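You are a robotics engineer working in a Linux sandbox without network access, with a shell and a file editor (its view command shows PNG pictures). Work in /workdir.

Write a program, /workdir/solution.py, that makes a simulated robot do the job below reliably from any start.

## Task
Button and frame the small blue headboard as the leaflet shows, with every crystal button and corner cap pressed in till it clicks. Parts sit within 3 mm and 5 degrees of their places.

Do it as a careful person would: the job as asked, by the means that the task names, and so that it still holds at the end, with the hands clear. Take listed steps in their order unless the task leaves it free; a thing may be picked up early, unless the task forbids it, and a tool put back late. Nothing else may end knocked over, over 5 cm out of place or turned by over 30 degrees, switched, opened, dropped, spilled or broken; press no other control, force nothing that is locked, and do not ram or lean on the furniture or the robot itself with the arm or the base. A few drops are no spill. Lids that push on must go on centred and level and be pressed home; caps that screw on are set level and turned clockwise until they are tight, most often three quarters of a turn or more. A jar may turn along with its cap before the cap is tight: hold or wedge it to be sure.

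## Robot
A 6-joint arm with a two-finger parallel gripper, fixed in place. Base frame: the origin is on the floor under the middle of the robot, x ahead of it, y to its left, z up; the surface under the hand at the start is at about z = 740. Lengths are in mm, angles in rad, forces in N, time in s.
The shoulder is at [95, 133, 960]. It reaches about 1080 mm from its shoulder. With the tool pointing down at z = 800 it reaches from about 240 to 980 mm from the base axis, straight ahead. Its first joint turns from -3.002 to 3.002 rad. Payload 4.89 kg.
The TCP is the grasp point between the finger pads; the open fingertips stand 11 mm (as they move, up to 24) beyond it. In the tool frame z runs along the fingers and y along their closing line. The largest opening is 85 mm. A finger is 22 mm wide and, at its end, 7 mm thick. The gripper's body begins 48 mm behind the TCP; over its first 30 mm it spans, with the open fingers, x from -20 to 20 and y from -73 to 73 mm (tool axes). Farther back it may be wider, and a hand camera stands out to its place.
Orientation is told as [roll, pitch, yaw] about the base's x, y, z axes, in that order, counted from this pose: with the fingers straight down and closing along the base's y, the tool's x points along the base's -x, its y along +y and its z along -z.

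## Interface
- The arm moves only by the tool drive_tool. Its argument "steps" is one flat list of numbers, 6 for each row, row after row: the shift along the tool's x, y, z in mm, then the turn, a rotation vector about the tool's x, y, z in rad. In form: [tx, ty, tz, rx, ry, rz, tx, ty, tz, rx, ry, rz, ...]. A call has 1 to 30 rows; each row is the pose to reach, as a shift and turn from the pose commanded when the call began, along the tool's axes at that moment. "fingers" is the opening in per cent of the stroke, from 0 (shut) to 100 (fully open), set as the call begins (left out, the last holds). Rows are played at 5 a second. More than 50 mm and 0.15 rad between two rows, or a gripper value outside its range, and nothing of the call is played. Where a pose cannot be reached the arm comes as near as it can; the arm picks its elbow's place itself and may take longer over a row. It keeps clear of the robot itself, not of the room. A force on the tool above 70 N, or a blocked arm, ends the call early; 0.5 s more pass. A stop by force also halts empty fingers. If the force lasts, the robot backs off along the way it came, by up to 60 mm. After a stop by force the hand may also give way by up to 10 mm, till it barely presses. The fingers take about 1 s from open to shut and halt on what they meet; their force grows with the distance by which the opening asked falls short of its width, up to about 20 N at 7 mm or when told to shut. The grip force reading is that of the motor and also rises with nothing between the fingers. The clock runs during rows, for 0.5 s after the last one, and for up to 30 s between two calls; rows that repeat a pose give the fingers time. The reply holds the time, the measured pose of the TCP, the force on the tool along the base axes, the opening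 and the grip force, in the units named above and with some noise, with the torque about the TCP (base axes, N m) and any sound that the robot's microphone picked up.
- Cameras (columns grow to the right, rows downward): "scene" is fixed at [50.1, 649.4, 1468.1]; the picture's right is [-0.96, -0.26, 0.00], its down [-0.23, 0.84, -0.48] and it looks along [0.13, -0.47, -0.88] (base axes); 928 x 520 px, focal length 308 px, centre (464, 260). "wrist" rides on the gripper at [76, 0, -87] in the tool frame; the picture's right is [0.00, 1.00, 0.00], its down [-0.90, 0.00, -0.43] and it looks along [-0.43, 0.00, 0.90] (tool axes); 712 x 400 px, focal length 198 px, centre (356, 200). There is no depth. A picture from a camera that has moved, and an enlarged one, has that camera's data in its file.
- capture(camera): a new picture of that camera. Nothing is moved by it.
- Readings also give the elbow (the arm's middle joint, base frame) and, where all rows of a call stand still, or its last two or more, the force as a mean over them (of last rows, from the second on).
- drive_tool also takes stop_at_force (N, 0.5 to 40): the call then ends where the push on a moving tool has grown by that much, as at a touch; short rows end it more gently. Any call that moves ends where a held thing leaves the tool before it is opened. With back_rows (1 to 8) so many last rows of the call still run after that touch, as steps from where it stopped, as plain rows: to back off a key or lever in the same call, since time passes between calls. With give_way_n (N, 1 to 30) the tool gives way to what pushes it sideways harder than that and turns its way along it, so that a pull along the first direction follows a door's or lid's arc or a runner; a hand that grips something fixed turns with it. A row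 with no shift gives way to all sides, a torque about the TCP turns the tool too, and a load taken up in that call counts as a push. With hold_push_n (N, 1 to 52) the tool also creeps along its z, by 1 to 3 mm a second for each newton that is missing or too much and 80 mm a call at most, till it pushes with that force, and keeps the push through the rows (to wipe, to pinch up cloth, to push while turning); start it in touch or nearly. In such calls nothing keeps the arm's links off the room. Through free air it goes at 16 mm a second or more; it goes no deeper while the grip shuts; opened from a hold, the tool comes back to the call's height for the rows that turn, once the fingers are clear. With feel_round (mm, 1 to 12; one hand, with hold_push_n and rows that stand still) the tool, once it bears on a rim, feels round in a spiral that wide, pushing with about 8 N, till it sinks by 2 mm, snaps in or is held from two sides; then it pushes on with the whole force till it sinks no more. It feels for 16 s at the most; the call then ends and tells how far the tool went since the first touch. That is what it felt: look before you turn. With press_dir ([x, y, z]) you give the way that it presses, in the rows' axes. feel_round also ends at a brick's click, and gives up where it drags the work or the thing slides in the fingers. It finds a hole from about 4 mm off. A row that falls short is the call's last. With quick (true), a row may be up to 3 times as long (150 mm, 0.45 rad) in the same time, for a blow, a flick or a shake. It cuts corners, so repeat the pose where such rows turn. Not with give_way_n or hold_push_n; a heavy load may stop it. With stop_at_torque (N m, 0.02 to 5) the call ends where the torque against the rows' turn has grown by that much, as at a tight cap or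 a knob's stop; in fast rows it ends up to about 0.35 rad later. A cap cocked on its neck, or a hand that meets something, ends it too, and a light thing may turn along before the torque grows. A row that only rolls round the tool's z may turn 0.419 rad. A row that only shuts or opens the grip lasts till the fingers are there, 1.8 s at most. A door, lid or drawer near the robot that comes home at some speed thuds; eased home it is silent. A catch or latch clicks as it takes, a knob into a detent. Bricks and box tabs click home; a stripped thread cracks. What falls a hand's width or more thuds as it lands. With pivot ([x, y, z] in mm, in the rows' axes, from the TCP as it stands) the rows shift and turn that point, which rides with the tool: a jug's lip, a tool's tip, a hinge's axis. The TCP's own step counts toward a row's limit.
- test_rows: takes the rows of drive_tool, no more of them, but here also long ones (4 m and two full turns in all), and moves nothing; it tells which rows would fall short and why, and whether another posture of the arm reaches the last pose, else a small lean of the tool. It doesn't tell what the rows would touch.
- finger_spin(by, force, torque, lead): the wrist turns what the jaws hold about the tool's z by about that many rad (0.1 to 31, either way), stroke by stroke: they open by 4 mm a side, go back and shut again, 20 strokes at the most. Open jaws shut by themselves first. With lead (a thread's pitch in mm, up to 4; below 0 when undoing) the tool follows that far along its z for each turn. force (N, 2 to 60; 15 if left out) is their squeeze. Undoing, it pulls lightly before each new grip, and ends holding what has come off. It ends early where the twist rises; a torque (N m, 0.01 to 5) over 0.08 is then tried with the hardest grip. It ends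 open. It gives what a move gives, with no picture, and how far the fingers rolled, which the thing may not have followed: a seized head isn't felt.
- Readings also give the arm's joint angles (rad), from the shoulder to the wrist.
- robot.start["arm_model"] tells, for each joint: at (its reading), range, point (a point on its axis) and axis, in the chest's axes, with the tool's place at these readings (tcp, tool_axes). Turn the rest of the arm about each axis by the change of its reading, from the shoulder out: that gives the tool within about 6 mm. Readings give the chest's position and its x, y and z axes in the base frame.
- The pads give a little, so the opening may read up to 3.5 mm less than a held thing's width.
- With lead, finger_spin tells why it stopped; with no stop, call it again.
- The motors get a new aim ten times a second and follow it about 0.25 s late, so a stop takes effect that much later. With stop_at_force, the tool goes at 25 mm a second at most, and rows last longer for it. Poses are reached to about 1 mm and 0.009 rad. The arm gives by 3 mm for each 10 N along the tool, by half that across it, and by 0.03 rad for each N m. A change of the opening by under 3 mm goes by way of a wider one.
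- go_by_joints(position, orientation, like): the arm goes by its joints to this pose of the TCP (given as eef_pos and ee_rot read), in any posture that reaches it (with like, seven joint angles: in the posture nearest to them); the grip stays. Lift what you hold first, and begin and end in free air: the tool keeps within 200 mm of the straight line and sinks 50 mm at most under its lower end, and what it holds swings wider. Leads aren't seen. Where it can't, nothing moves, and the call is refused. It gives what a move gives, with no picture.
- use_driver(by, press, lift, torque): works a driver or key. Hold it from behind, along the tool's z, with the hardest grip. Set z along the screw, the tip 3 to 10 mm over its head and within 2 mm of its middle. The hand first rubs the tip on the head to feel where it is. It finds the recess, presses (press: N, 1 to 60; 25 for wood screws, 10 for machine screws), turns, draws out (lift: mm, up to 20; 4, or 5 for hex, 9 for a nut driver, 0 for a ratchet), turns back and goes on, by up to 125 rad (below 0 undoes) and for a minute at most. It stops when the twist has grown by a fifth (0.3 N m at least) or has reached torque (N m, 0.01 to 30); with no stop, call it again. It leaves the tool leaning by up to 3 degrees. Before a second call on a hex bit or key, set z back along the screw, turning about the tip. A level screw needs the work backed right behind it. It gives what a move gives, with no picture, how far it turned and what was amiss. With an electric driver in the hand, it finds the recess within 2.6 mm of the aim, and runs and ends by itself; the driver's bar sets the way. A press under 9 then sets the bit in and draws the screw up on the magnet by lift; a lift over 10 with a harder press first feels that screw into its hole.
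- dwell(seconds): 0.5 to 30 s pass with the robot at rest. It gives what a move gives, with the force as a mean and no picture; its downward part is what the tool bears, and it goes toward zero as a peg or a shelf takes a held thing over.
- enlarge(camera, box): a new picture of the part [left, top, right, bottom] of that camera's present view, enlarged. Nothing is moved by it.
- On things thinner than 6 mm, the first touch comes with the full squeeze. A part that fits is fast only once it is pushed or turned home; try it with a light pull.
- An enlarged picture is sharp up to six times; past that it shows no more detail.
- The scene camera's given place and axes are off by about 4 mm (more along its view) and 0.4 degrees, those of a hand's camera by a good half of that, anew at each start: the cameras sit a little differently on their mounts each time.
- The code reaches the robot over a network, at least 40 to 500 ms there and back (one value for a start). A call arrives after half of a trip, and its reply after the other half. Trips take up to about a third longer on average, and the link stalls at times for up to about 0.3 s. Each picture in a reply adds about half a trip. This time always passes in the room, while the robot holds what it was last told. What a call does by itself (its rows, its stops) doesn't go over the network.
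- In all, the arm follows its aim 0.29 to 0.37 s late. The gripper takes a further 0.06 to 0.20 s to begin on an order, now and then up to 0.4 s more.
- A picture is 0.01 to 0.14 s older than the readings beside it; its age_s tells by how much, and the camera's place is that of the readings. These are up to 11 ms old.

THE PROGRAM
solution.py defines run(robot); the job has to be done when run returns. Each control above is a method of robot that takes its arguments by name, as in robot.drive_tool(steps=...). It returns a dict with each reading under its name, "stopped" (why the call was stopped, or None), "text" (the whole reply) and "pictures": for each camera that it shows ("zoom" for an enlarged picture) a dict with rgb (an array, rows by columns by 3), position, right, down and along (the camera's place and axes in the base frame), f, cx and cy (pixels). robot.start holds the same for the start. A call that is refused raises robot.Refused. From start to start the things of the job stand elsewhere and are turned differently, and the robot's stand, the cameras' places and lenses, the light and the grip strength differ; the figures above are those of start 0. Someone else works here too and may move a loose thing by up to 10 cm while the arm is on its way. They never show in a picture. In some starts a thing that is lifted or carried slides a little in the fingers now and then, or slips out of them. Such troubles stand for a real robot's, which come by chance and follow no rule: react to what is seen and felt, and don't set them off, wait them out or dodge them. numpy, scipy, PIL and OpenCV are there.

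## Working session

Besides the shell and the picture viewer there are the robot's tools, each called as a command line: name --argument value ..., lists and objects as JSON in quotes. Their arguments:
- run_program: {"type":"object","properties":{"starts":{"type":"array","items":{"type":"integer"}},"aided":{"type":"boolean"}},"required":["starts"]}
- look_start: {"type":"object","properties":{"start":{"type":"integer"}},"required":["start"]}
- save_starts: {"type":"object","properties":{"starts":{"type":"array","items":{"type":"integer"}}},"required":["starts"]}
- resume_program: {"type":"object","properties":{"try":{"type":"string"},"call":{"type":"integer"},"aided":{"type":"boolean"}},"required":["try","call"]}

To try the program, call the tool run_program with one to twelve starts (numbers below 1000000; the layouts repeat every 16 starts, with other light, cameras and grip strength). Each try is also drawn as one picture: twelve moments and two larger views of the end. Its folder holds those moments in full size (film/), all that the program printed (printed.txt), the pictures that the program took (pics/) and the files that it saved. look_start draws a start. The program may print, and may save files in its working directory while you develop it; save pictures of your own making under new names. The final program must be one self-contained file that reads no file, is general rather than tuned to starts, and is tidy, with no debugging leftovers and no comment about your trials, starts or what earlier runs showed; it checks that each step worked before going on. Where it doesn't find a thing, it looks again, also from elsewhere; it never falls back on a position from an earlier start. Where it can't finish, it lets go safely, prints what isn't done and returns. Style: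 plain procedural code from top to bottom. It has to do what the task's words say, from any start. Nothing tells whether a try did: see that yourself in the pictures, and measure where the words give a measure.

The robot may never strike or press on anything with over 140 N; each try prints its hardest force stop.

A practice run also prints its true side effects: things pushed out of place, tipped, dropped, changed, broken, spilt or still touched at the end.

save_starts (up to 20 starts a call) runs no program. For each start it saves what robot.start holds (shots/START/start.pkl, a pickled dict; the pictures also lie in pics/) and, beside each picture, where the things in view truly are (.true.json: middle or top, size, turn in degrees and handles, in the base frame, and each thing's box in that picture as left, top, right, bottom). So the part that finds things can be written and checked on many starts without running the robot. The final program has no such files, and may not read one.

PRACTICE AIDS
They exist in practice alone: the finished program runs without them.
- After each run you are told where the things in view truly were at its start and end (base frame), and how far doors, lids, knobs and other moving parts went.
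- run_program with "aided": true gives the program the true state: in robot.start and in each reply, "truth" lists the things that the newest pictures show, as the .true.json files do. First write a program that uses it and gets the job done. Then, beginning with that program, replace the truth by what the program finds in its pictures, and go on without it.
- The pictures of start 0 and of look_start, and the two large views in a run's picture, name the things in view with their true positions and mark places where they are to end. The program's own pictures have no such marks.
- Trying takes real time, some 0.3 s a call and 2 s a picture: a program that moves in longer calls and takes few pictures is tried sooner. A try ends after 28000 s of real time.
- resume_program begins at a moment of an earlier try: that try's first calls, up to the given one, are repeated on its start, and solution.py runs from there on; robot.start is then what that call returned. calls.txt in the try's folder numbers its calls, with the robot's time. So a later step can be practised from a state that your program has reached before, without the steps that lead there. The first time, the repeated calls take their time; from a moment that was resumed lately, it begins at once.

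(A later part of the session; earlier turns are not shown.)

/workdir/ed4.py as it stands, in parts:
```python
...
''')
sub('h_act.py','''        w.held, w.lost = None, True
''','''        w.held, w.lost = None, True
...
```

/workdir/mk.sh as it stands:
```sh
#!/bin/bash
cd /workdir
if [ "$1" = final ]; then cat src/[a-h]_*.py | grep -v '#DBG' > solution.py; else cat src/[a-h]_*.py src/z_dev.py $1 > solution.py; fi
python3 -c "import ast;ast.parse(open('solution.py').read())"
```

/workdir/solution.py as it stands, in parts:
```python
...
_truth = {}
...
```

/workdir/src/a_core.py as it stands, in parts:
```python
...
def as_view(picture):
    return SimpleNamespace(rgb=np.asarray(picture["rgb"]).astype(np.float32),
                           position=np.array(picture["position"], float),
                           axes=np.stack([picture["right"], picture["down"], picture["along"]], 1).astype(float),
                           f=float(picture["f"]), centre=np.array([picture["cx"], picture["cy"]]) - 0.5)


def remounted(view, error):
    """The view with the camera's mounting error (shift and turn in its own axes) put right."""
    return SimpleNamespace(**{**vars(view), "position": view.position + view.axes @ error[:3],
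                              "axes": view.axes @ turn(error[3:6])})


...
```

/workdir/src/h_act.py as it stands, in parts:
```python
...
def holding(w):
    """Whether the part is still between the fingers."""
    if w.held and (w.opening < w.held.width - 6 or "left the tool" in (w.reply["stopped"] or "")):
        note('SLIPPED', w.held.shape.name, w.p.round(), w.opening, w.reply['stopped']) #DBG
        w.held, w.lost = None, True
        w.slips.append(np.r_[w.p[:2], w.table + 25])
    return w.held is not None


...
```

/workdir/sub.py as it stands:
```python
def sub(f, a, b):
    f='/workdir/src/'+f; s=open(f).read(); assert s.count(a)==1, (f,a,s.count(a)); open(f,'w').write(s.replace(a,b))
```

View /workdir/runs/028_start108/film.png

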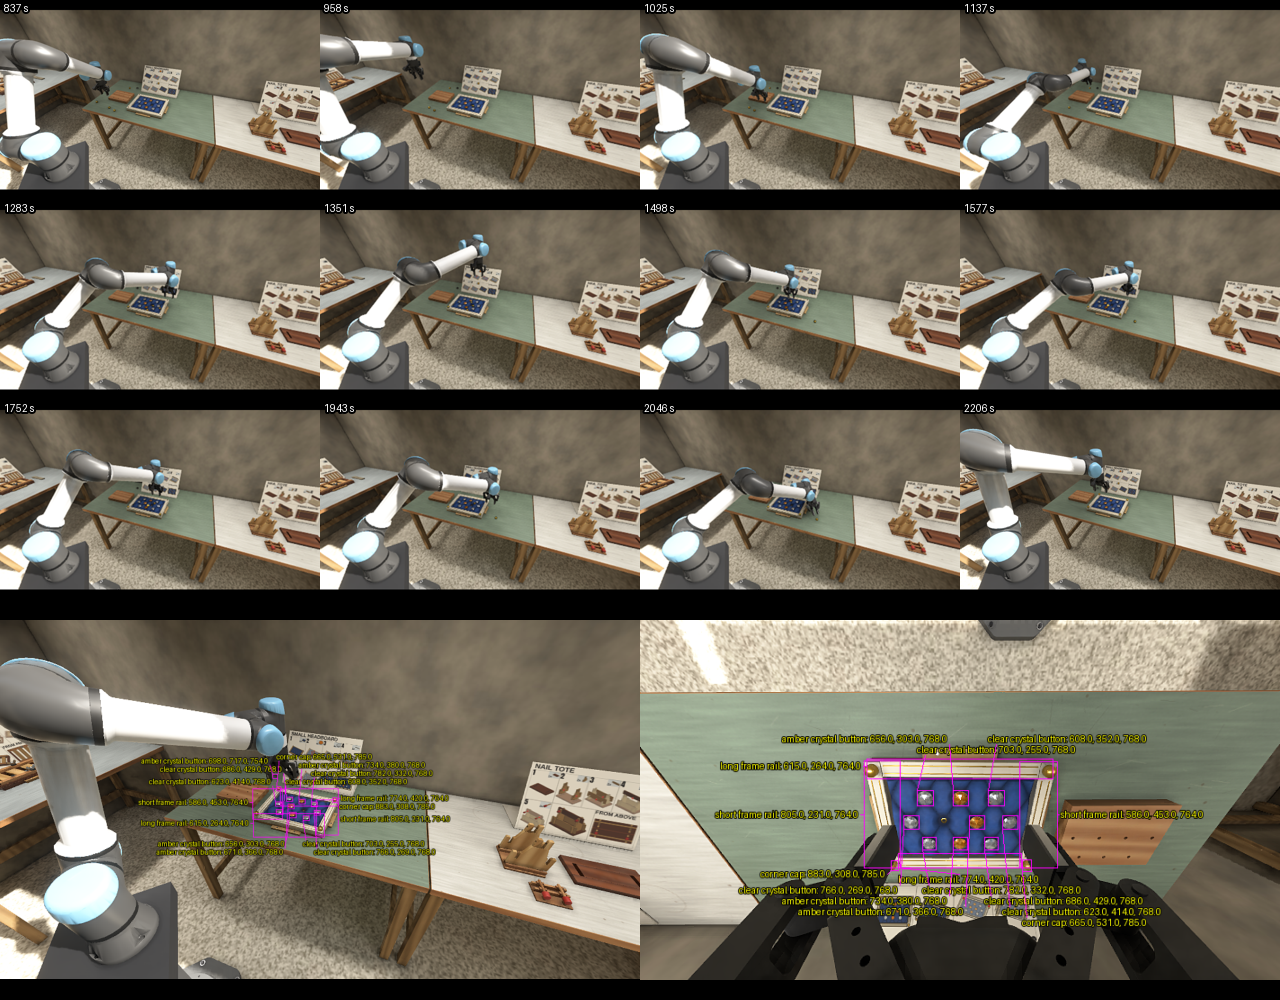

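```bash
cd /workdir && cat > e2.py <<'E'
from sub import sub
sub('h_act.py','''        w.held, w.lost = None, True
        w.slips.append''','''        print(f"A {w.held.shape.name} slipped out of the fingers; looking for it.")
        w.held, w.lost = None, True
        w.slips.append''')
E
python3 e2.py && ./mk.sh final && python3 unused.py; awk 'length>120' solution.py; grep -n 'note(\|record(\|report_\|DBG\|open(\|pickle\|truth' solution.py; wc solution.py; sed -n 1,370p solution.py
```

```text
unused top ['run']
unused attrs []
 1687 11190 84121 solution.py
"""Button and frame the small headboard: amber buttons, clear buttons, long rails, short rails, caps."""
from collections import Counter
from types import SimpleNamespace

import cv2
import numpy as np
from scipy.optimize import least_squares
from scipy.spatial.transform import Rotation

UP = np.array([0.0, 0.0, 1.0])
TOOL_DOWN = np.diag([-1.0, 1.0, -1.0])
GIVE = np.array([0.15, 0.15, 0.3])      # mm per N along the tool's axes


class Trouble(Exception):
    """A step that cannot be finished."""


# ---------------------------------------------------------------- geometry

def unit(v):
    return v / np.maximum(np.linalg.norm(v, axis=-1, keepdims=True), 1e-9)


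def turn(vector):
    return Rotation.from_rotvec(vector).as_matrix()


def heading(angle):
    angle = np.asarray(angle, float)
    return np.stack([np.cos(angle), np.sin(angle), 0 * angle], -1)


def bearing(v):
    return np.arctan2(v[..., 1], v[..., 0])


def wrap(angle, period=2 * np.pi):
    return (angle + period / 2) % period - period / 2


def hand(yaw, lean=0.0):
    """Tool axes with the jaws level; a positive lean tips the fingers towards the camera's side."""
    return turn(UP * yaw) @ turn([0.0, lean, 0.0]) @ TOOL_DOWN


def tip_reach(opening):
    """How far the fingertips stand beyond the TCP."""
    return np.sqrt(57.1 ** 2 - (opening / 2 - 4.9) ** 2) - 32.5


# ---------------------------------------------------------------- arm

def measure_arm(model, chest):
    """Link lengths of the arm from its joint axes."""
    point = np.array(model["point"])[[0, 1, 3, 4, 5, 6]] + chest
    normal = np.array(model["axis"][1])
    tcp = np.array(model["tcp"]) + chest
    tool_z = np.array(model["tool_axes"][2])

    def in_plane(v):
        return np.linalg.norm(v - normal * (v @ normal))

    tool = (tcp - point[4]) @ tool_z
    wrist = tcp - tool_z * tool
    return SimpleNamespace(base=point[0], upper=in_plane(point[2] - point[1]), fore=in_plane(point[3] - point[2]),
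                           side=(wrist - point[0]) @ normal, neck=in_plane(wrist - point[3]), tool=tool,
                           spin_limit=model["range"][6][1])


def solve_arm(arm, p, R):
    """Posture for tool poses: reach to spare, the last joint's angle and places along the wrist."""
    x, z = R[..., :, 0], R[..., :, 2]
    wrist = p - arm.tool * z
    flat = wrist - arm.base
    swing = bearing(flat) - np.arcsin(np.clip(arm.side / np.hypot(flat[..., 0], flat[..., 1]), -1, 1))
    normal = heading(swing + np.pi / 2)
    out = unit(np.cross(z, normal))
    knuckle = wrist - arm.neck * out
    span = np.linalg.norm(knuckle - arm.side * normal - arm.base, axis=-1)
    spin = np.arctan2(np.sum(np.cross(out, -x) * z, -1), np.sum(-x * out, -1))
    return SimpleNamespace(spare=arm.upper + arm.fore - span, spin=spin, out=out, wrist=wrist, knuckle=knuckle,
                           normal=normal)


def spun(arm, p, z, spin):
    """Tool axes with the given z and the given angle of the last joint."""
    out = solve_arm(arm, p, np.stack([z, z, z], -1)).out
    x = -turn(z * spin) @ out
    return np.stack([x, np.cross(z, x), z], -1)


def take_reading(w, reply):
    """Keep the newest readings, and whether a part has clicked home and not popped out again."""
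    w.reply = reply
    w.p = np.array(reply["eef_pos"], float)
    w.R = Rotation.from_euler("xyz", reply["ee_rot"]).as_matrix() @ TOOL_DOWN
    w.force = np.array(reply["wrist_force"], float)
    w.opening = reply["opening"]
    sounds = " ".join(line for line in reply["text"].splitlines() if "heard" in line)
    w.clicked = (w.clicked or "snap" in sounds or "click" in sounds) and "pop" not in sounds
    return reply


def drive(w, poses, opening=None, **options):
    """Play poses given in the base frame as rows; rows count from the commanded pose, which a push shifts."""
    if opening is not None:
        options["fingers"] = float(np.clip(opening / 0.85, 0, 100))
    for first in range(0, len(poses), 30):
        start_p, start_R = (w.p, w.R) if first == 0 else poses[first - 1]
        if first == 0 and np.linalg.norm(w.force) > 5:
            start_p = w.p - w.R @ (GIVE * (w.force @ w.R))
        rows = [np.r_[(p - start_p) @ start_R, Rotation.from_matrix(start_R.T @ R).as_rotvec()]
                for p, R in poses[first:first + 30]]
        reply = take_reading(w, w.robot.drive_tool(steps=[float(v) for v in np.ravel(rows)], **options))
        if reply["stopped"]:
            break
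    return reply


def path(w, start, goal, step=40.0, swing=0.13):
    """Poses on a straight line; the tool rolls the way round that its last joint allows."""
    (p0, R0), (p1, R1) = start, goal
    spin0, spin1 = solve_arm(w.arm, p0, R0).spin, solve_arm(w.arm, p1, R1).spin
    count = max(1, int(np.ceil(np.linalg.norm(p1 - p0) / step)))
    while True:
        poses = []
        for t in np.arange(1, count + 1) / count:
            p = p0 + t * (p1 - p0)
            poses.append((p, spun(w.arm, p, unit(R0[:, 2] + t * (R1[:, 2] - R0[:, 2])), spin0 + t * (spin1 - spin0))))
        turns = Rotation.from_matrix([R0] + [R for _, R in poses])
        largest = (turns[:-1].inv() * turns[1:]).magnitude().max()
        if largest <= swing:
            return poses
        count = int(np.ceil(count * largest / swing * 1.02))


def move(w, p, R=None, step=40.0, swing=0.13, rest=1, **options):
    poses = path(w, (w.p, w.R), (np.asarray(p, float), w.R if R is None else R), step, swing)
    return drive(w, poses + poses[-1:] * rest, **options)


def set_fingers(w, opening):
    return drive(w, [(w.p, w.R)] * 3, opening=opening)


# ---------------------------------------------------------------- pictures

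def project(view, points):
    local = (points - view.position) @ view.axes
    return view.centre + view.f * local[..., :2] / np.maximum(local[..., 2:], 1.0)


def sight_lines(view, pixels):
    flat = (np.asarray(pixels, float) - view.centre) / view.f
    return np.concatenate([flat, np.ones_like(flat[..., :1])], -1) @ view.axes.T


def on_level(view, pixels, z):
    lines = sight_lines(view, pixels)
    return view.position + lines * ((z - view.position[2]) / lines[..., 2:])


def as_view(picture):
    return SimpleNamespace(rgb=np.asarray(picture["rgb"]).astype(np.float32),
                           position=np.array(picture["position"], float),
                           axes=np.stack([picture["right"], picture["down"], picture["along"]], 1).astype(float),
                           f=float(picture["f"]), centre=np.array([picture["cx"], picture["cy"]]) - 0.5)


def remounted(view, error):
    """The view with the camera's mounting error (shift and turn in its own axes) put right."""
    return SimpleNamespace(**{**vars(view), "position": view.position + view.axes @ error[:3],
                              "axes": view.axes @ turn(error[3:6])})


def sample(image, pixels):
    grid = np.asarray(pixels, np.float32)
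    flat = grid.reshape(-1, grid.shape[-2], 2) if grid.ndim > 2 else grid[None]
    values = cv2.remap(image, flat[..., 0], flat[..., 1], cv2.INTER_LINEAR, borderMode=cv2.BORDER_REPLICATE)
    return values.reshape(grid.shape[:-1] + image.shape[2:])


def in_picture(view, pixels, border=2):
    height, width = view.rgb.shape[:2]
    return np.all((pixels >= border) & (pixels < np.array([width, height]) - border), -1)


def photo(w, target=None, zoom=1.0):
    """A picture of the hand's camera, enlarged around a point of the room."""
    lens = w.lens
    if target is None:
        picture = w.robot.capture(camera="wrist")["pictures"]["wrist"]
    else:
        now = SimpleNamespace(position=w.p + w.R @ lens.position, axes=w.R @ lens.axes, f=lens.f, centre=lens.centre)
        size = lens.size / zoom
        corner = np.clip(project(now, np.asarray(target, float)) - size / 2, 0, lens.size - size)
        box = [float(v) for v in np.r_[corner, corner + size]]
        picture = w.robot.enlarge(camera="wrist", box=box)["pictures"]["zoom"]
    view = remounted(as_view(picture), w.mount_error)
    return view


def camera_pose(w, target, R, distance):
    """TCP place from which the camera sees the target clear of the fingers."""
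    return target - R @ (w.lens.position + distance * np.array([-0.09, 0.0, 1.0]))


def begin(robot):
    """All that is known of the robot and the room; the steps hand it on as w."""
    w = SimpleNamespace(robot=robot, mount_error=np.zeros(6), board=None, holder=None, leaflet=None, table_low=None,
                        loose=[], fixed=[], missed=[], hints=[], slips=[], held=None, clicked=False, lost=False,
                        surveys=0)
    take_reading(w, robot.start)
    w.arm = measure_arm(robot.start["arm_model"], np.array(robot.start["chest position"], float))
    view = as_view(robot.start["pictures"]["wrist"])
    w.lens = SimpleNamespace(position=(view.position - w.p) @ w.R, axes=w.R.T @ view.axes, f=view.f, centre=view.centre,
                             size=np.array(view.rgb.shape[1::-1], float))
    return w


# ---------------------------------------------------------------- the headboard

AMBER_SEATS = [(0, 55), (34, 0), (-34, 0), (0, -55)]
CLEAR_SEATS = [(68, 55), (-68, 55), (102, 0), (-102, 0), (68, -55), (-68, -55)]
SOCKETS = np.array(AMBER_SEATS + CLEAR_SEATS, float)
DOWELS = [(-156, -111), (156, -111), (156, 111), (-156, 111)]
SOCKET_HEIGHT = 28.0
TABLE_GUESS = 740.0


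def on_board(pose, places, height=0.0):
    """Base coordinates of places on a thing whose pose is (x, y, z, yaw)."""
    places = np.asarray(places, float)
    return (pose[:3] + places[..., :1] * heading(pose[3]) + places[..., 1:2] * heading(pose[3] + np.pi / 2)
            + UP * height)


def spot_cushion(view, z):
    """Rough pose of the blue cushion in a picture, or None."""
    rgb = cv2.GaussianBlur(view.rgb, (0, 0), 1) + 4
    blue = ((rgb[..., 2] > 1.5 * rgb[..., 0]) & (rgb[..., 2] > 1.2 * rgb[..., 1])).astype(np.uint8)
    blue = cv2.morphologyEx(blue, cv2.MORPH_CLOSE, np.ones((3, 3)))
    best, best_miss = None, 140.0
    for outline in cv2.findContours(blue, cv2.RETR_EXTERNAL, cv2.CHAIN_APPROX_NONE)[0]:
        if len(outline) < 40 or sight_lines(view, outline[:, 0])[:, 2].max() > -0.1:
            continue
        (x, y), (length, width), angle = cv2.minAreaRect(on_level(view, outline[:, 0], z)[:, :2].astype(np.float32))
        if length < width:
            length, width, angle = width, length, angle + 90
        miss = abs(length - 278) + abs(width - 184)
        if miss < best_miss and np.hypot(x, y) < 1100:
            yaw = np.radians(angle)
            yaw += np.pi * (heading(yaw + np.pi / 2)[:2] @ [x, y] < 0)
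            best, best_miss = np.array([x, y, z, wrap(yaw)]), miss
    return best


def ring_map(view, middle, half, scale=0.5):
    """Picture of a level square of the room, and how much each place in it looks like a socket's ring."""
    ticks = np.arange(-half, half + scale / 2, scale)
    grid = middle + np.stack(np.broadcast_arrays(ticks[None], ticks[:, None], 0.0), -1)
    pixels = project(view, grid)
    red = np.log(sample(view.rgb[..., 0], pixels) + 25)
    offsets = np.arange(-9, 9 + scale / 2, scale)
    radius = np.hypot(offsets[None], offsets[:, None])
    zones = [radius < 2.6, (radius > 3.9) & (radius < 5.9), (radius > 7.3) & (radius < 9)]
    hole, ring, cloth = [cv2.filter2D(red, -1, (zone / zone.sum()).astype(np.float32)) for zone in zones]
    return grid, np.minimum(ring - hole, ring - cloth) * in_picture(view, pixels, 10)


def match_sockets(view, pose):
    """Pose of the socket pattern that lies near a rough pose, and how well it matches."""
    grid, likeness = ring_map(view, pose[:3], 190, 1.0)
    likeness = cv2.dilate(np.clip(likeness, 0, 0.7).astype(np.float32), np.ones((3, 3)))
    best = (0.0, pose)
    for yaw in pose[3] + np.arange(-0.2, 0.2, 0.015):
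        offsets = np.rint(on_board(np.array([0, 0, 0, yaw]), SOCKETS)[:, :2]).astype(int)
        total = sum(likeness[120 + dy:261 + dy, 120 + dx:261 + dx] for dx, dy in offsets)
        row, column = np.unravel_index(total.argmax(), total.shape)
        if total.max() > best[0]:
            best = (total.max(), np.r_[grid[120 + row, 120 + column], yaw])
    return best


def hole_centre(view, guess, radius, search):
    """Pixel of the middle of a dark round hole in a level face near the guess, or None."""
    scale = 0.25
    ticks = np.arange(-search, search + scale / 2, scale)
    red = np.log(cv2.GaussianBlur(view.rgb[..., 0], (0, 0), 0.6) + 25)
    around = heading(np.arange(32) * np.pi / 16)
    middles = guess + np.stack(np.broadcast_arrays(ticks[None], ticks[:, None], 0.0), -1).reshape(-1, 1, 3)
    steps = (sample(red, project(view, middles + around * (radius + 0.8)))
             - sample(red, project(view, middles + around * (radius - 0.8))))
    middle = middles[np.clip(steps, -1, 0.5).mean(1).argmax(), 0]
    radii = radius + np.arange(-1.5, 1.55, 0.1)
    pixels = project(view, middle + around[:, None] * radii[:, None])
    if not in_picture(view, pixels).all():
        return None
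    slope = np.diff(np.exp(sample(red, pixels)), axis=1).clip(0) ** 2
    rise = sample(red, pixels[:, -6]) - sample(red, pixels[:, 5])
    edge = slope @ (radii[1:] - 0.05) / (slope.sum(1) + 1e-6)
    good = rise > 0.15
    if good.sum() < 22:
        return None
    fit = least_squares(lambda x: around[good, :2] @ x[:2] + x[2] - edge[good], [0, 0, radius],
                        loss="soft_l1", f_scale=0.1)
    return project(view, middle + np.r_[fit.x[:2], 0]) if np.median(np.abs(fit.fun)) < 0.25 else None


def fit_board(views, pose):
    """The headboard's pose and the camera's mounting error from the sockets seen in several views."""
    seen = []
    for view in views:
        score, rough = match_sockets(view, pose)
        if score < 1.5:
            continue
        for index, guess in enumerate(on_board(rough, SOCKETS)):
            pixel = hole_centre(view, guess, 3.4, 3.0)
            if pixel is not None:
                seen.append((view, index, pixel))
        pose = np.r_[rough[:2], pose[2], rough[3]]

    def misses(x):
        sockets = on_board(x[6:], SOCKETS)
        apart = [project(remounted(view, x), sockets[index]) - pixel for view, index, pixel in seen]
        return np.r_[np.ravel(apart), x[:3] * 0.04, x[3:6] * 25]

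    fit = least_squares(misses, np.r_[np.zeros(6), pose], loss="soft_l1", f_scale=0.3,
                        x_scale=[1, 1, 1, 0.005, 0.005, 0.005, 1, 1, 1, 0.005])
    close = np.hypot(*fit.fun[:-6].reshape(-1, 2).T) < 0.8
    return fit.x[6:], fit.x[:6], close.sum()


def measure_board(w, pose):
    """Measure the headboard from six sides and calibrate the hand's camera on it. Tells whether its sockets showed."""
    away, views = pose[3] + np.pi / 2, []
    for yaw, lean in ((0, 0.0), (1.45, -0.4), (1.45, 0.12), (-1.45, 0.12), (-1.45, -0.4), (0, -0.5)):
        R = hand(away + yaw, lean)
        move(w, camera_pose(w, pose[:3] - 25 * heading(away), R, 270), R, opening=85, rest=2)
        views.append(photo(w, pose[:3], 2))
    pose, error, count = fit_board(views, pose)
    if count >= 25:
        w.board, w.table, w.mount_error = pose, pose[2] - SOCKET_HEIGHT, error
    return count >= 25


def find_board(w):
    """Find the headboard with the scene camera, or else with the hand's camera from high above."""
    for swing in (None, 0.4, -0.3, 1.1, -1.0):
        if swing is None:
            view = as_view(w.robot.start["pictures"]["scene"])
        else:
            move(w, heading(swing) * 470 + UP * (TABLE_GUESS + 400), hand(swing), opening=85, rest=2)
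            view = photo(w)
        pose = spot_cushion(view, TABLE_GUESS + SOCKET_HEIGHT)
        if pose is not None and measure_board(w, pose):
            return
    raise Trouble("the headboard was not found")

# ---------------------------------------------------------------- fitting shapes to the edges in pictures
# A shape is a table of edge pieces: place, direction times length, the normals of the two faces that meet there,
# and how plainly it shows as a crease (0: only where it is the outline).

def straight_edge(start, end, face, other_face, crease=1.0, spacing=6.0):
    start, end = np.array(start, float), np.array(end, float)
    count = int(np.ceil(np.linalg.norm(end - start) / spacing))
    piece = (end - start) / count
    faces = unit(np.array([face, other_face], float)).ravel()
    return np.array([np.r_[start + piece * (k + 0.5), piece, faces, crease] for k in range(count)])
```

```bash
cd /workdir && cat src/e_room.py src/g_grasp.py | grep -v '#DBG'
```

```text
# ---------------------------------------------------------------- solids in the room

def solid(centre, R, half, round_=False, margin=0.0):
    """A box, or a drum round its z, with the room that the hand has to leave around it."""
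    return SimpleNamespace(centre=np.asarray(centre, float), R=R, half=np.array(half, float),
                           round=round_, margin=margin)


def part_solids(shape, centre, R):
    if shape.drums:
        return [solid(centre + R[:, 2] * (low + high) / 2, R, (radius, radius, (high - low) / 2), True)
                for radius, low, high in shape.drums]
    return [solid(centre, R, (shape.radius - 28, 14, 12)),
            solid(centre + R[:, 2] * (shape.lap - 6), R, (shape.radius, 14, 6))]


def furniture(w):
    """The headboard in its jig, the parts fixed to it, and the holder."""
    R = turn(UP * w.board[3])

    def block(u, v, half_u, half_v, height):
        return solid(on_board(w.board, (u, v), height / 2 - SOCKET_HEIGHT), R, (half_u, half_v, height / 2))

    solids = [block(0, 0, 170, 125, 12), block(0, 0, 140, 95, 28), block(0, 0, 125, 80, 30.5)]
    for side in (-1, 1):
        solids += [block(0, 134.5 * side, 69, 8.5, 12), block(178.5 * side, 0, 8.5, 50, 12)]
    solids += [block(u, v, 4, 4, 46) for u, v in DOWELS]
    if w.holder:
        solids.append(solid(w.holder.centre, w.holder.R, HOLDER_HALF, margin=1.0))
    return solids + [piece for part in w.fixed for piece in part_solids(part.shape, part.centre, part.R)]


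def leaflet_solids(w):
    """The leaning sheet and the stand behind it; where it was not seen, all that room is left free."""
    sheet = w.leaflet or SimpleNamespace(centre=on_board(w.board, (0, 190), -SOCKET_HEIGHT), R=turn(UP * w.board[3]))
    half = 213 if w.leaflet else 300
    leaning = sheet.R @ turn([-np.pi / 6, 0, 0])
    return [solid(sheet.centre + leaning @ [0, 60, 150], leaning, (half, 60, 152), margin=12.0),
            solid(sheet.centre + sheet.R @ [0, 200, 130], sheet.R, (half, 50, 130), margin=12.0)]


def distance_to(piece, points):
    """Distance of points from a solid, below zero inside it."""
    x, y, z = np.moveaxis(np.abs((points - piece.centre) @ piece.R), -1, 0)
    gaps = [np.hypot(x, y) - piece.half[0]] if piece.round else [x - piece.half[0], y - piece.half[1]]
    gaps.append(z - piece.half[2])
    return np.sqrt(sum(np.maximum(gap, 0) ** 2 for gap in gaps)) + np.minimum(np.maximum.reduce(gaps), 0)


def floor_under(w, places, solids):
    """Height of the highest level face under each place."""
    floor = np.full(places.shape[:-1], w.table)
    for piece in solids:
        level = np.concatenate([places[..., :2], np.full_like(places[..., :1], piece.centre[2])], -1)
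        floor = np.where(distance_to(piece, level) < 0, np.maximum(floor, piece.centre[2] + piece.half[2]), floor)
    return floor


def solids_of(parts):
    return [piece for part in parts for piece in part_solids(part.shape, part.centre, part.R)]


def standing_solids(w):
    """All that is not a loose part, with whatever may stand behind and beside the table."""
    solids = furniture(w) + leaflet_solids(w)
    if w.table_low is not None:
        R = turn(UP * w.board[3])
        solids += [solid(on_board(w.board, (0, w.table_high[1] + 130), 300), R, (900, 100, 400)),
                   solid(on_board(w.board, (w.table_high[0] + 190, 0)), R, (100, 500, 200)),
                   solid(on_board(w.board, (w.table_low[0] - 250, 0)), R, (100, 500, 200))]
    return solids


def all_solids(w, but=None):
    return standing_solids(w) + solids_of([part for part in w.loose if part is not but])


def nearby(solids, place, reach):
    """The solids that a hand working within reach of a place may meet."""
    return [piece for piece in solids if distance_to(piece, place) < reach + 250 * (piece.half[2] > 40)]


def hand_balls(opening):
    """The hand as balls in the tool frame: x, y, z and radius."""
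    tip, half = tip_reach(opening), opening / 2
    balls = [(0, y, -68, 24) for y in (-46, -23, 0, 23, 46)] + [(0, 0, z, 42) for z in (-110, -140, -170)]
    balls += [(0, 0, -205, 48), (0, 0, -242, 63), (74, 0, -98, 21), (85, 0, -102, 21), (55, 0, -115, 21),
              (-38, 0, -98, 24), (-38, 0, -112, 24)]
    for side in (-1, 1):
        balls += [(x, side * (half + out), tip - back, 0) for x in (-11, -5.5, 0, 5.5, 11)
                  for out, back in ((0, 0), (7, 0), (0, 8), (13, 8), (0, 18), (13, 18), (0, 28), (13, 28))]
        balls += [(x, side * (half + out), tip - back, 11) for x in (-7, 7)
                  for out, back in ((10, 40), (22, 50), (24, 62))]
    return np.array(balls, float)


def clearance(w, p, R, opening, solids, held=None):
    """For each of many tool poses, the least room between the hand, with what it holds, and the room's solids."""
    balls = hand_balls(opening)
    if held:
        points = held.offset + held.shape.edges[::5 if held.shape.drums else 2, :3] @ held.R.T
        balls = np.vstack([balls, np.c_[points, np.zeros(len(points))]])
    posture = solve_arm(w.arm, p, R)
    joints = np.stack([posture.knuckle, posture.knuckle - w.arm.side * posture.normal], 1)
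    points = np.concatenate([p[:, None] + balls[:, :3] @ np.swapaxes(R, 1, 2), joints], 1)
    radii = np.r_[balls[:, 3], 66, 66]
    underside = points[..., 2] - radii
    room = underside.min(1) - w.table
    for piece in solids:
        near = underside.min(0) < piece.centre[2] + np.abs(piece.R[2]) @ piece.half + 40
        if near.any():
            room = np.minimum(room, (distance_to(piece, points[:, near]) - radii[near]).min(1) - piece.margin)
    return room


def reachable(w, p, R, spare=12.0):
    posture = solve_arm(w.arm, p, R)
    return ((posture.spare > spare) & (np.abs(posture.spin) < w.arm.spin_limit - 0.08)
            & (np.linalg.norm((posture.wrist - w.arm.base)[..., :2], axis=-1) > 290))


def spin_change(w, p, R):
    return np.abs(solve_arm(w.arm, p, R).spin - solve_arm(w.arm, w.p, w.R).spin)


# ---------------------------------------------------------------- getting about

def arrived(w, p, R, slack=15.0):
    return np.linalg.norm(w.p - p) < slack and Rotation.from_matrix(w.R.T @ R).magnitude() < 0.01 * slack


def settle(w, p, R, step=25.0):
    """Go straight to a pose and take out what is left of the error."""
    for _ in range(4):
        if arrived(w, p, R, 0.5) or move(w, p, R, step, rest=0)["stopped"]:
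            break


def travel(w, p, R, opening=None):
    """Go to a pose by the lowest way that is clear. Tells whether the hand got there."""
    solids, step = all_solids(w), 28.0 if w.held else 45.0
    back = -heading(w.board[3] + np.pi / 2)
    ways = [[(p, R)]]
    for pull in (0, 80, 160):
        for rise in (0, 15, 35, 70, 130, 220):
            z = max(w.p[2], p[2]) + rise
            ways.append([(np.r_[w.p[:2], z] + back * pull, w.R), (np.r_[p[:2], z] + back * pull, R), (p, R)])
    best, most_room = None, -np.inf
    for way in ways:
        legs = [path(w, start, goal, step) for start, goal in zip([(w.p, w.R)] + way, way)]
        places, turns = map(np.array, zip(*legs[len(legs) // 2]))
        room = clearance(w, places, turns, max(w.opening, opening or 0), solids, w.held).min()
        if all(solve_arm(w.arm, *map(np.array, zip(*leg))).spare.min() > 3 for leg in legs) and room > most_room:
            best, most_room = sum(legs, []), room
        if most_room > 9:
            break
    if most_room < 0:
        return False
    drive(w, best + best[-1:], opening)
    return arrived(w, p, R)


def pose_above(w, place_of, target, yaw, opening):
    """The most upright pose that is reachable and clear; place_of gives the TCP's place for the tool's axes."""
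    across = np.cross(UP, unit((w.arm.base - target) * [1, 1, 0]))
    choices = sorted(((lean, swing) for lean in np.arange(0, 0.9, 0.05) for swing in np.arange(-7, 8) * 0.4),
                     key=lambda choice: choice[0] + 0.25 * abs(choice[1]))
    R = np.array([turn(across * lean) @ hand(yaw + swing) for lean, swing in choices])
    p = np.array([place_of(axes) for axes in R])
    good = reachable(w, p, R, 20) & (clearance(w, p, R, opening, all_solids(w)) > 8)
    return (p[good.argmax()], R[good.argmax()]) if good.any() else None


def look_from(w, target, distance, zoom, yaw, side=0.0):
    """Picture of a place from above, a little from the side; an empty list where the arm cannot get there."""
    pose = pose_above(w, lambda R: camera_pose(w, target, R, distance) + R[:, 1] * side, target, yaw, 60)
    if not (pose and travel(w, *pose, opening=60)):
        return []
    return [photo(w, target, zoom)]


# ---------------------------------------------------------------- planning grasps and placings

def grasps_of(w, part, rough):
    """Tool poses that hold a part, with their openings and costs; rough ones close any way across a round part."""
    shape, axis, width = part.shape, part.R[:, 2], part.shape.width
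    leans, offsets, depth = np.radians(np.arange(-60, 61, 5)), [(0, 0)], 4.0
    if not shape.drums:
        jaw, axis, width = (axis, part.R[:, 1], 24.0) if abs(axis[2]) < 0.707 else (part.R[:, 1], axis, width)
        axis = axis * np.sign(axis[2])
        # A fallen rail is held by its upper rim, so that its corner can reach the table when it is rolled over.
        hold = part.centre + axis * (4 if part.R[2, 2] > 0.707 else 23 - width / 2)
        jaws, rises = [jaw, -jaw], (0, 5.5) if part.R[2, 2] > 0.707 else (0,)
        offsets = [(along, rise) for along in (0, -12, 12, -25, 25, -40, 40) for rise in rises]
    elif rough:
        jaws, hold, leans, depth = heading(w.board[3] + np.arange(24) * np.pi / 12), part.centre, leans[6:-6:3], 7.0
    else:
        level = unit(np.cross(UP, axis)) if abs(axis[2]) < 0.999 else heading(w.board[3])
        jaws = [jaw for jaw in turn(axis * np.arange(24)[:, None] * np.pi / 12) @ level if abs(jaw[2]) < 0.42]
        hold, depth = (part.centre - axis * 1.5, 4.0) if shape is BUTTON else (part.centre - axis * 3.5, 2.5)
    y, lean = np.repeat(jaws, len(leans), 0), np.tile(leans, len(jaws))
    z = np.einsum("nij,nj->ni", turn(y * lean[:, None]), unit(y * y[:, 2:] - UP))
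    x = np.cross(y, z)
    tips = hold + z * depth
    askew = np.arccos(np.clip(-z @ axis, -1, 1))
    cost = askew ** 2 * (not rough) + 0.5 * lean ** 2 + 1.5 * np.abs(y[:, 2])
    if shape.drums:
        # Slide the pads towards the part's head, then as far up as the surface beneath them asks.
        floor = max(w.table, part.centre[2] - depth_below(shape, axis))
        upward = x * np.where(x[:, 2:] < 0, -1, 1)
        lowest = tips[:, 2] - 11 * upward[:, 2] - (shape.radius + 12) * np.abs(y[:, 2])
        slide = np.maximum(np.clip(8 * upward @ axis, -5, 5) * (askew < 1.2),
                           (floor + 1.6 - lowest) / (upward[:, 2] + 0.02))
        tips = tips + upward * np.minimum(slide, 6.5)[:, None]
    R = np.stack([x, y, z], -1)
    p = tips - z * tip_reach(width)
    choices = [(p + along * part.R[:, 0] + rise * axis, R, np.full(len(p), width + extra),
                cost + abs(along) / 60 + rise / 4 + price)
               for along, rise in offsets for extra, price in ((12 + 4 * rough, 0.0), (5, 0.35))]
    return map(np.concatenate, zip(*choices))


def failures(w, part, R):
    """For each of many tool turns, how often one like it has failed on this part."""
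    return sum(np.einsum("nij,ij->n", R, miss.R) > 2.9 for miss in w.missed
               if miss.R is not None and np.linalg.norm(miss.place - part.centre) < 12)


def held_by(part, p, R):
    """A part's pose in the tool frame; a round part's own turn is counted from the jaws' line."""
    inside = R.T @ part.R
    if part.shape.drums:
        x = unit(np.cross([0, 1, 1e-3], inside[:, 2]))
        inside = np.stack([x, np.cross(inside[:, 2], x), inside[:, 2]], 1)
    return SimpleNamespace(shape=part.shape, colour=part.colour, offset=(part.centre - p) @ R, R=inside)


def tool_for(held, centre, orientation):
    """The tool's pose that brings a held part to a place."""
    R = orientation @ held.R.T
    return centre - R @ held.offset, R


def plan_placing(w, held, job, solids):
    """How the held part is to be turned over its place, and how far above home the fingers must stop; or None."""
    count = 24 if held.shape.drums else 2
    orientations = turn(UP * np.arange(count)[:, None] * 2 * np.pi / count) @ job.R
    p, R = tool_for(held, job.centre, orientations)
    if R[0, 2, 2] > -np.cos(np.radians(46)):
        return None
    opening = held.shape.width + 9
    stop = np.full(count, np.inf)
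    for height in np.arange(min(job.entry - 6, 14), -0.5, -1.0):
        stop[clearance(w, p + UP * height, R, opening, solids) > 0.3] = height
    good = np.isfinite(stop) & reachable(w, p, R) & reachable(w, p + UP * (job.entry + 22), R)
    if not good.any():
        return None
    room = clearance(w, p + UP * (stop[good].min() + 8), R, opening, solids)
    cost = (np.where(good, stop, np.inf) * 0.1 + np.exp(-room.clip(0) / 4) + 0.04 * spin_change(w, p, R)
            + np.exp(-solve_arm(w.arm, p, R).spare.clip(0) / 30))
    return SimpleNamespace(orientation=orientations[cost.argmin()], stop=stop[cost.argmin()])


def plan_grasp(w, part, solids, job=None, rough=False):
    """The best clear grasp, if possible one from which the part can go straight to its place; or None."""
    p, R, opening, cost = grasps_of(w, part, rough)
    good = reachable(w, p, R) & reachable(w, p - 50 * R[:, :, 2], R) & reachable(w, p + 55 * UP, R, 4)
    cost = cost + 0.6 * failures(w, part, R)
    room = np.full(len(p), -1.0)
    near = nearby(solids, part.centre, 170)
    for width in np.unique(opening[good]):
        some = good & (opening == width)
        room[some] = np.minimum(clearance(w, p[some], R[some], width, near) + 0.6,
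                                clearance(w, p[some] - 20 * R[some, :, 2], R[some], width, near))
    cost = cost + 0.6 * np.exp(-room.clip(0) / 3) + 0.02 * spin_change(w, p, R)
    grasps = [SimpleNamespace(p=p[k], R=R[k], opening=opening[k], rough=rough, direct=False)
              for k in np.argsort(cost) if room[k] > 1.4]
    tried = set()
    for grasp in grasps if job and not rough else []:
        held = held_by(part, grasp.p, grasp.R)
        kind = tuple(np.round(np.r_[held.R[:, 2] * 20, held.offset / 4]))
        if kind not in tried and len(tried) < 40:
            tried.add(kind)
            if plan_placing(w, held, job, solids):
                grasp.direct = True
                return grasp
    return grasps[0] if grasps else None


def plan_laying(w, held):
    """Where and how to lay the held part down on free table, as near to upright as the hand allows; or None."""
    solids = all_solids(w)
    grid = np.dstack(np.meshgrid(*[np.arange(low + 60, high - 60, 20) for low, high in zip(w.table_low, w.table_high)]))
    spots = on_board(w.board, grid.reshape(-1, 2), -SOCKET_HEIGHT)
    inside = np.minimum(grid - w.table_low, w.table_high - grid).min(-1).ravel()
    free = np.min([distance_to(piece, spots + UP * 8) for piece in solids], 0)
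    reach = np.linalg.norm((spots - w.arm.base)[:, :2], axis=1)
    merit = (np.minimum(np.minimum(free, inside - 15), 100) - 0.05 * np.linalg.norm(spots - w.p, axis=1)
             - 0.3 * np.maximum(reach - 800, 0) - 0.3 * np.maximum(480 - reach, 0)
             - 30 * np.array([misses_at(w, spot) for spot in spots]))
    # From the tilts between the steady ones a part falls towards upright when it is let go.
    if held.shape is BUTTON:
        tilts = {0: 0.0, 50: 0.1, 60: 0.25, 70: 0.4, 90: 1.0, 135: 2.0, 180: 3.0}
    elif held.shape is CAP:
        tilts = {0: 0.0, 20: 0.5, 90: 1.5, 180: 3.0}
    else:
        tilts = {0: 0.0, 36: 0.7, 90: 3.0, 122: 3.5, 180: 6.0}
    choices = [((tipped if held.shape.drums else rolled)(np.radians(tilt * sign), w.board[3] + yaw), price)
               for tilt, price in tilts.items() for sign in (1, -1) for yaw in np.arange(24) * np.pi / 12]
    from_above = [choice for choice in choices if (choice[0] @ held.R.T)[2, 2] < -0.45]
    orientations, prices = map(np.array, zip(*(from_above or choices)))
    depths = np.array([depth_below(held.shape, R[:, 2]) for R in orientations])
    plans, gap = [], 0.8 if held.shape.drums else -0.8
    for index in np.argsort(-merit)[slice(6) if held.shape.drums else slice(0, 400, 7)]:
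        p, R = tool_for(held, spots[index] + UP * (depths[:, None] + gap), orientations)
        drop = np.maximum(1.5 * gap - clearance(w, p, R, held.width + (12 if held.shape.drums else 6), []), 0)
        p = p + UP * drop[:, None]
        room = clearance(w, p + UP * 12, R, held.width + 12, nearby(solids, spots[index], 200), held)
        outward = np.abs(R[:, :, 2] @ unit((spots[index] - w.arm.base) * [1, 1, 0]))
        cost = (prices + 0.45 * np.arccos(np.clip(-R[:, 2, 2], -1, 1)) ** 2 + 0.1 * drop + 0.3 * outward
                + 0.02 * spin_change(w, p, R) - 0.01 * merit[index])
        ends = board_place(w, spots[index] + np.multiply.outer([-1, 1], orientations[:, :, 0]) * held.shape.radius)
        on_table = np.all((ends > w.table_low + 15) & (ends < w.table_high - 15), (0, 2))
        good = on_table & (drop < 6) & (room > 7) & reachable(w, p, R) & reachable(w, p - 60 * R[:, :, 2], R)
        if good.any():
            k = np.where(good, cost, np.inf).argmin()
            plans.append(SimpleNamespace(p=p[k], R=R[k], cost=cost[k], orientation=orientations[k]))
    return min(plans, key=lambda plan: plan.cost, default=None)


def plan_push(w, part):
    """A level stroke of the shut fingers that slides a round part from a tight place into the open; or None."""
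    solids = nearby(all_solids(w, part), part.centre, 220)
    floor = max(w.table, part.centre[2] - depth_below(part.shape, part.R[:, 2]))
    radius, strokes = part.shape.radius, []
    for way in heading(w.board[3] + np.arange(48) * np.pi / 24):
        track = part.centre + way * np.arange(0, 131, 10)[:, None]
        free = np.min([distance_to(piece, track - UP * 4) for piece in solids], 0)
        inside = np.all((board_place(w, track) > w.table_low + 70) & (board_place(w, track) < w.table_high - 40), 1)
        ends = (free > radius + 22) & inside & ~np.maximum.accumulate(free < min(free[0], radius) - 3)
        ends[:2] = False
        for yaw in bearing(way) + np.arange(4) * np.pi / 2 if ends.any() else []:
            for side, height in np.ndindex(5, 4):
                tips = np.r_[part.centre[:2], floor + 3 + 3.5 * height] + np.cross(UP, way) * 3 * (side - 2)
                along = np.linspace(-radius - 18, 10 * ends.argmax() - radius - 10, 6)[:, None]
                strokes.append((tips + way * along + UP * tip_reach(0), hand(yaw),
                                0.1 * ends.argmax() + 0.15 * height + 0.1 * abs(side - 2)))
    if not strokes:
        return None
    p, R, cost = map(np.array, zip(*strokes))
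    room = np.min([clearance(w, p[:, k], R, 0, solids) for k in range(6)], 0)
    good = (room > 1.5) & reachable(w, p[:, 0] + UP * 50, R) & reachable(w, p[:, -1], R)
    cost = cost + np.exp(-room.clip(0) / 3) + 0.02 * spin_change(w, p[:, 0], R) + 0.6 * failures(w, part, R)
    k = np.where(good, cost, np.inf).argmin()
    return SimpleNamespace(start=p[k, 0], goal=p[k, -1], R=R[k]) if good.any() else None
```

```bash
cd /workdir && grep -n -B2 -A3 'view = remounted(as_view' src/a_core.py; head -3 src/c_edges.py | cat -A | cut -c1-60
```

```text
198-        box = [float(v) for v in np.r_[corner, corner + size]]
199-        picture = w.robot.enlarge(camera="wrist", box=box)["pictures"]["zoom"]
200:    view = remounted(as_view(picture), w.mount_error)
201-    view.n, view.truth = w.robot.n, _truth.get('now') #DBG
202-    return view
203-
$
# ----------------------------------------------------------
# A shape is a table of edge pieces: place, direction times 
```

```bash
cd /workdir && cat > e3.py <<'E'
from sub import sub
sub('a_core.py','''    view = remounted(as_view(picture), w.mount_error)
    view.n, view.truth = w.robot.n, _truth.get('now') #DBG
    return view
''','''    view = remounted(as_view(picture), w.mount_error) #DBG
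    view.n, view.truth = w.robot.n, _truth.get('now') #DBG
    return view #DBG
    return remounted(as_view(picture), w.mount_error)
''')
E
python3 e3.py && sed -i '1i\\' src/c_edges.py && ./mk.sh final && python3 unused.py; awk 'length>120' solution.py; grep -n -B3 '^# -----' solution.py | grep -v '^--' | cut -c1-70 | head -60; cp solution.py final_v2.py; rm -rf src_bak3; cp -r src src_bak3; md5sum solution.py
```

```text
unused top ['run']
unused attrs []
16-    """A step that cannot be finished."""
17-
18-
19:# ---------------------------------------------------------------- 
49-    return np.sqrt(57.1 ** 2 - (opening / 2 - 4.9) ** 2) - 32.5
50-
51-
52:# ---------------------------------------------------------------- 
144-    return drive(w, [(w.p, w.R)] * 3, opening=opening)
145-
146-
147:# ----------------------------------------------------------------
218-    return w
219-
220-
221:# ----------------------------------------------------------------
358-    raise Trouble("the headboard was not found")
359-
360-
361:# ----------------------------------------------------------------
487-    return fit
488-
489-
490:# ----------------------------------------------------------------
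569-LEAFLET_FOOT = drawn_shape(211, outline(LEAFLET_CORNERS[1:3] * 0.7
570-
571-
572:# ----------------------------------------------------------------
861-    w.table_low, w.table_high = np.percentile(top, 0.5, axis=0), n
862-
863-
864:# ----------------------------------------------------------------
986-    return np.abs(solve_arm(w.arm, p, R).spin - solve_arm(w.arm, w
987-
988-
989:# ----------------------------------------------------------------
1042-    return [photo(w, target, zoom)]
1043-
1044-
1045:# ---------------------------------------------------------------
1140-    w.missed.append(SimpleNamespace(place=place, R=R))
1141-
1142-
1143:# ---------------------------------------------------------------
1316-    return SimpleNamespace(start=p[k, 0], goal=p[k, -1], R=R[k]) 
1317-
1318-
1319:# ---------------------------------------------------------------
1410-    raise Trouble("there is no free place to lay a part down")
1411-
1412-
1413:# ---------------------------------------------------------------
1638-    raise Trouble(f"no {job.name} could be fitted")
1639-
1640-
1641:# ---------------------------------------------------------------
562c36c537741f8f54d3994f73e44609  solution.py
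```

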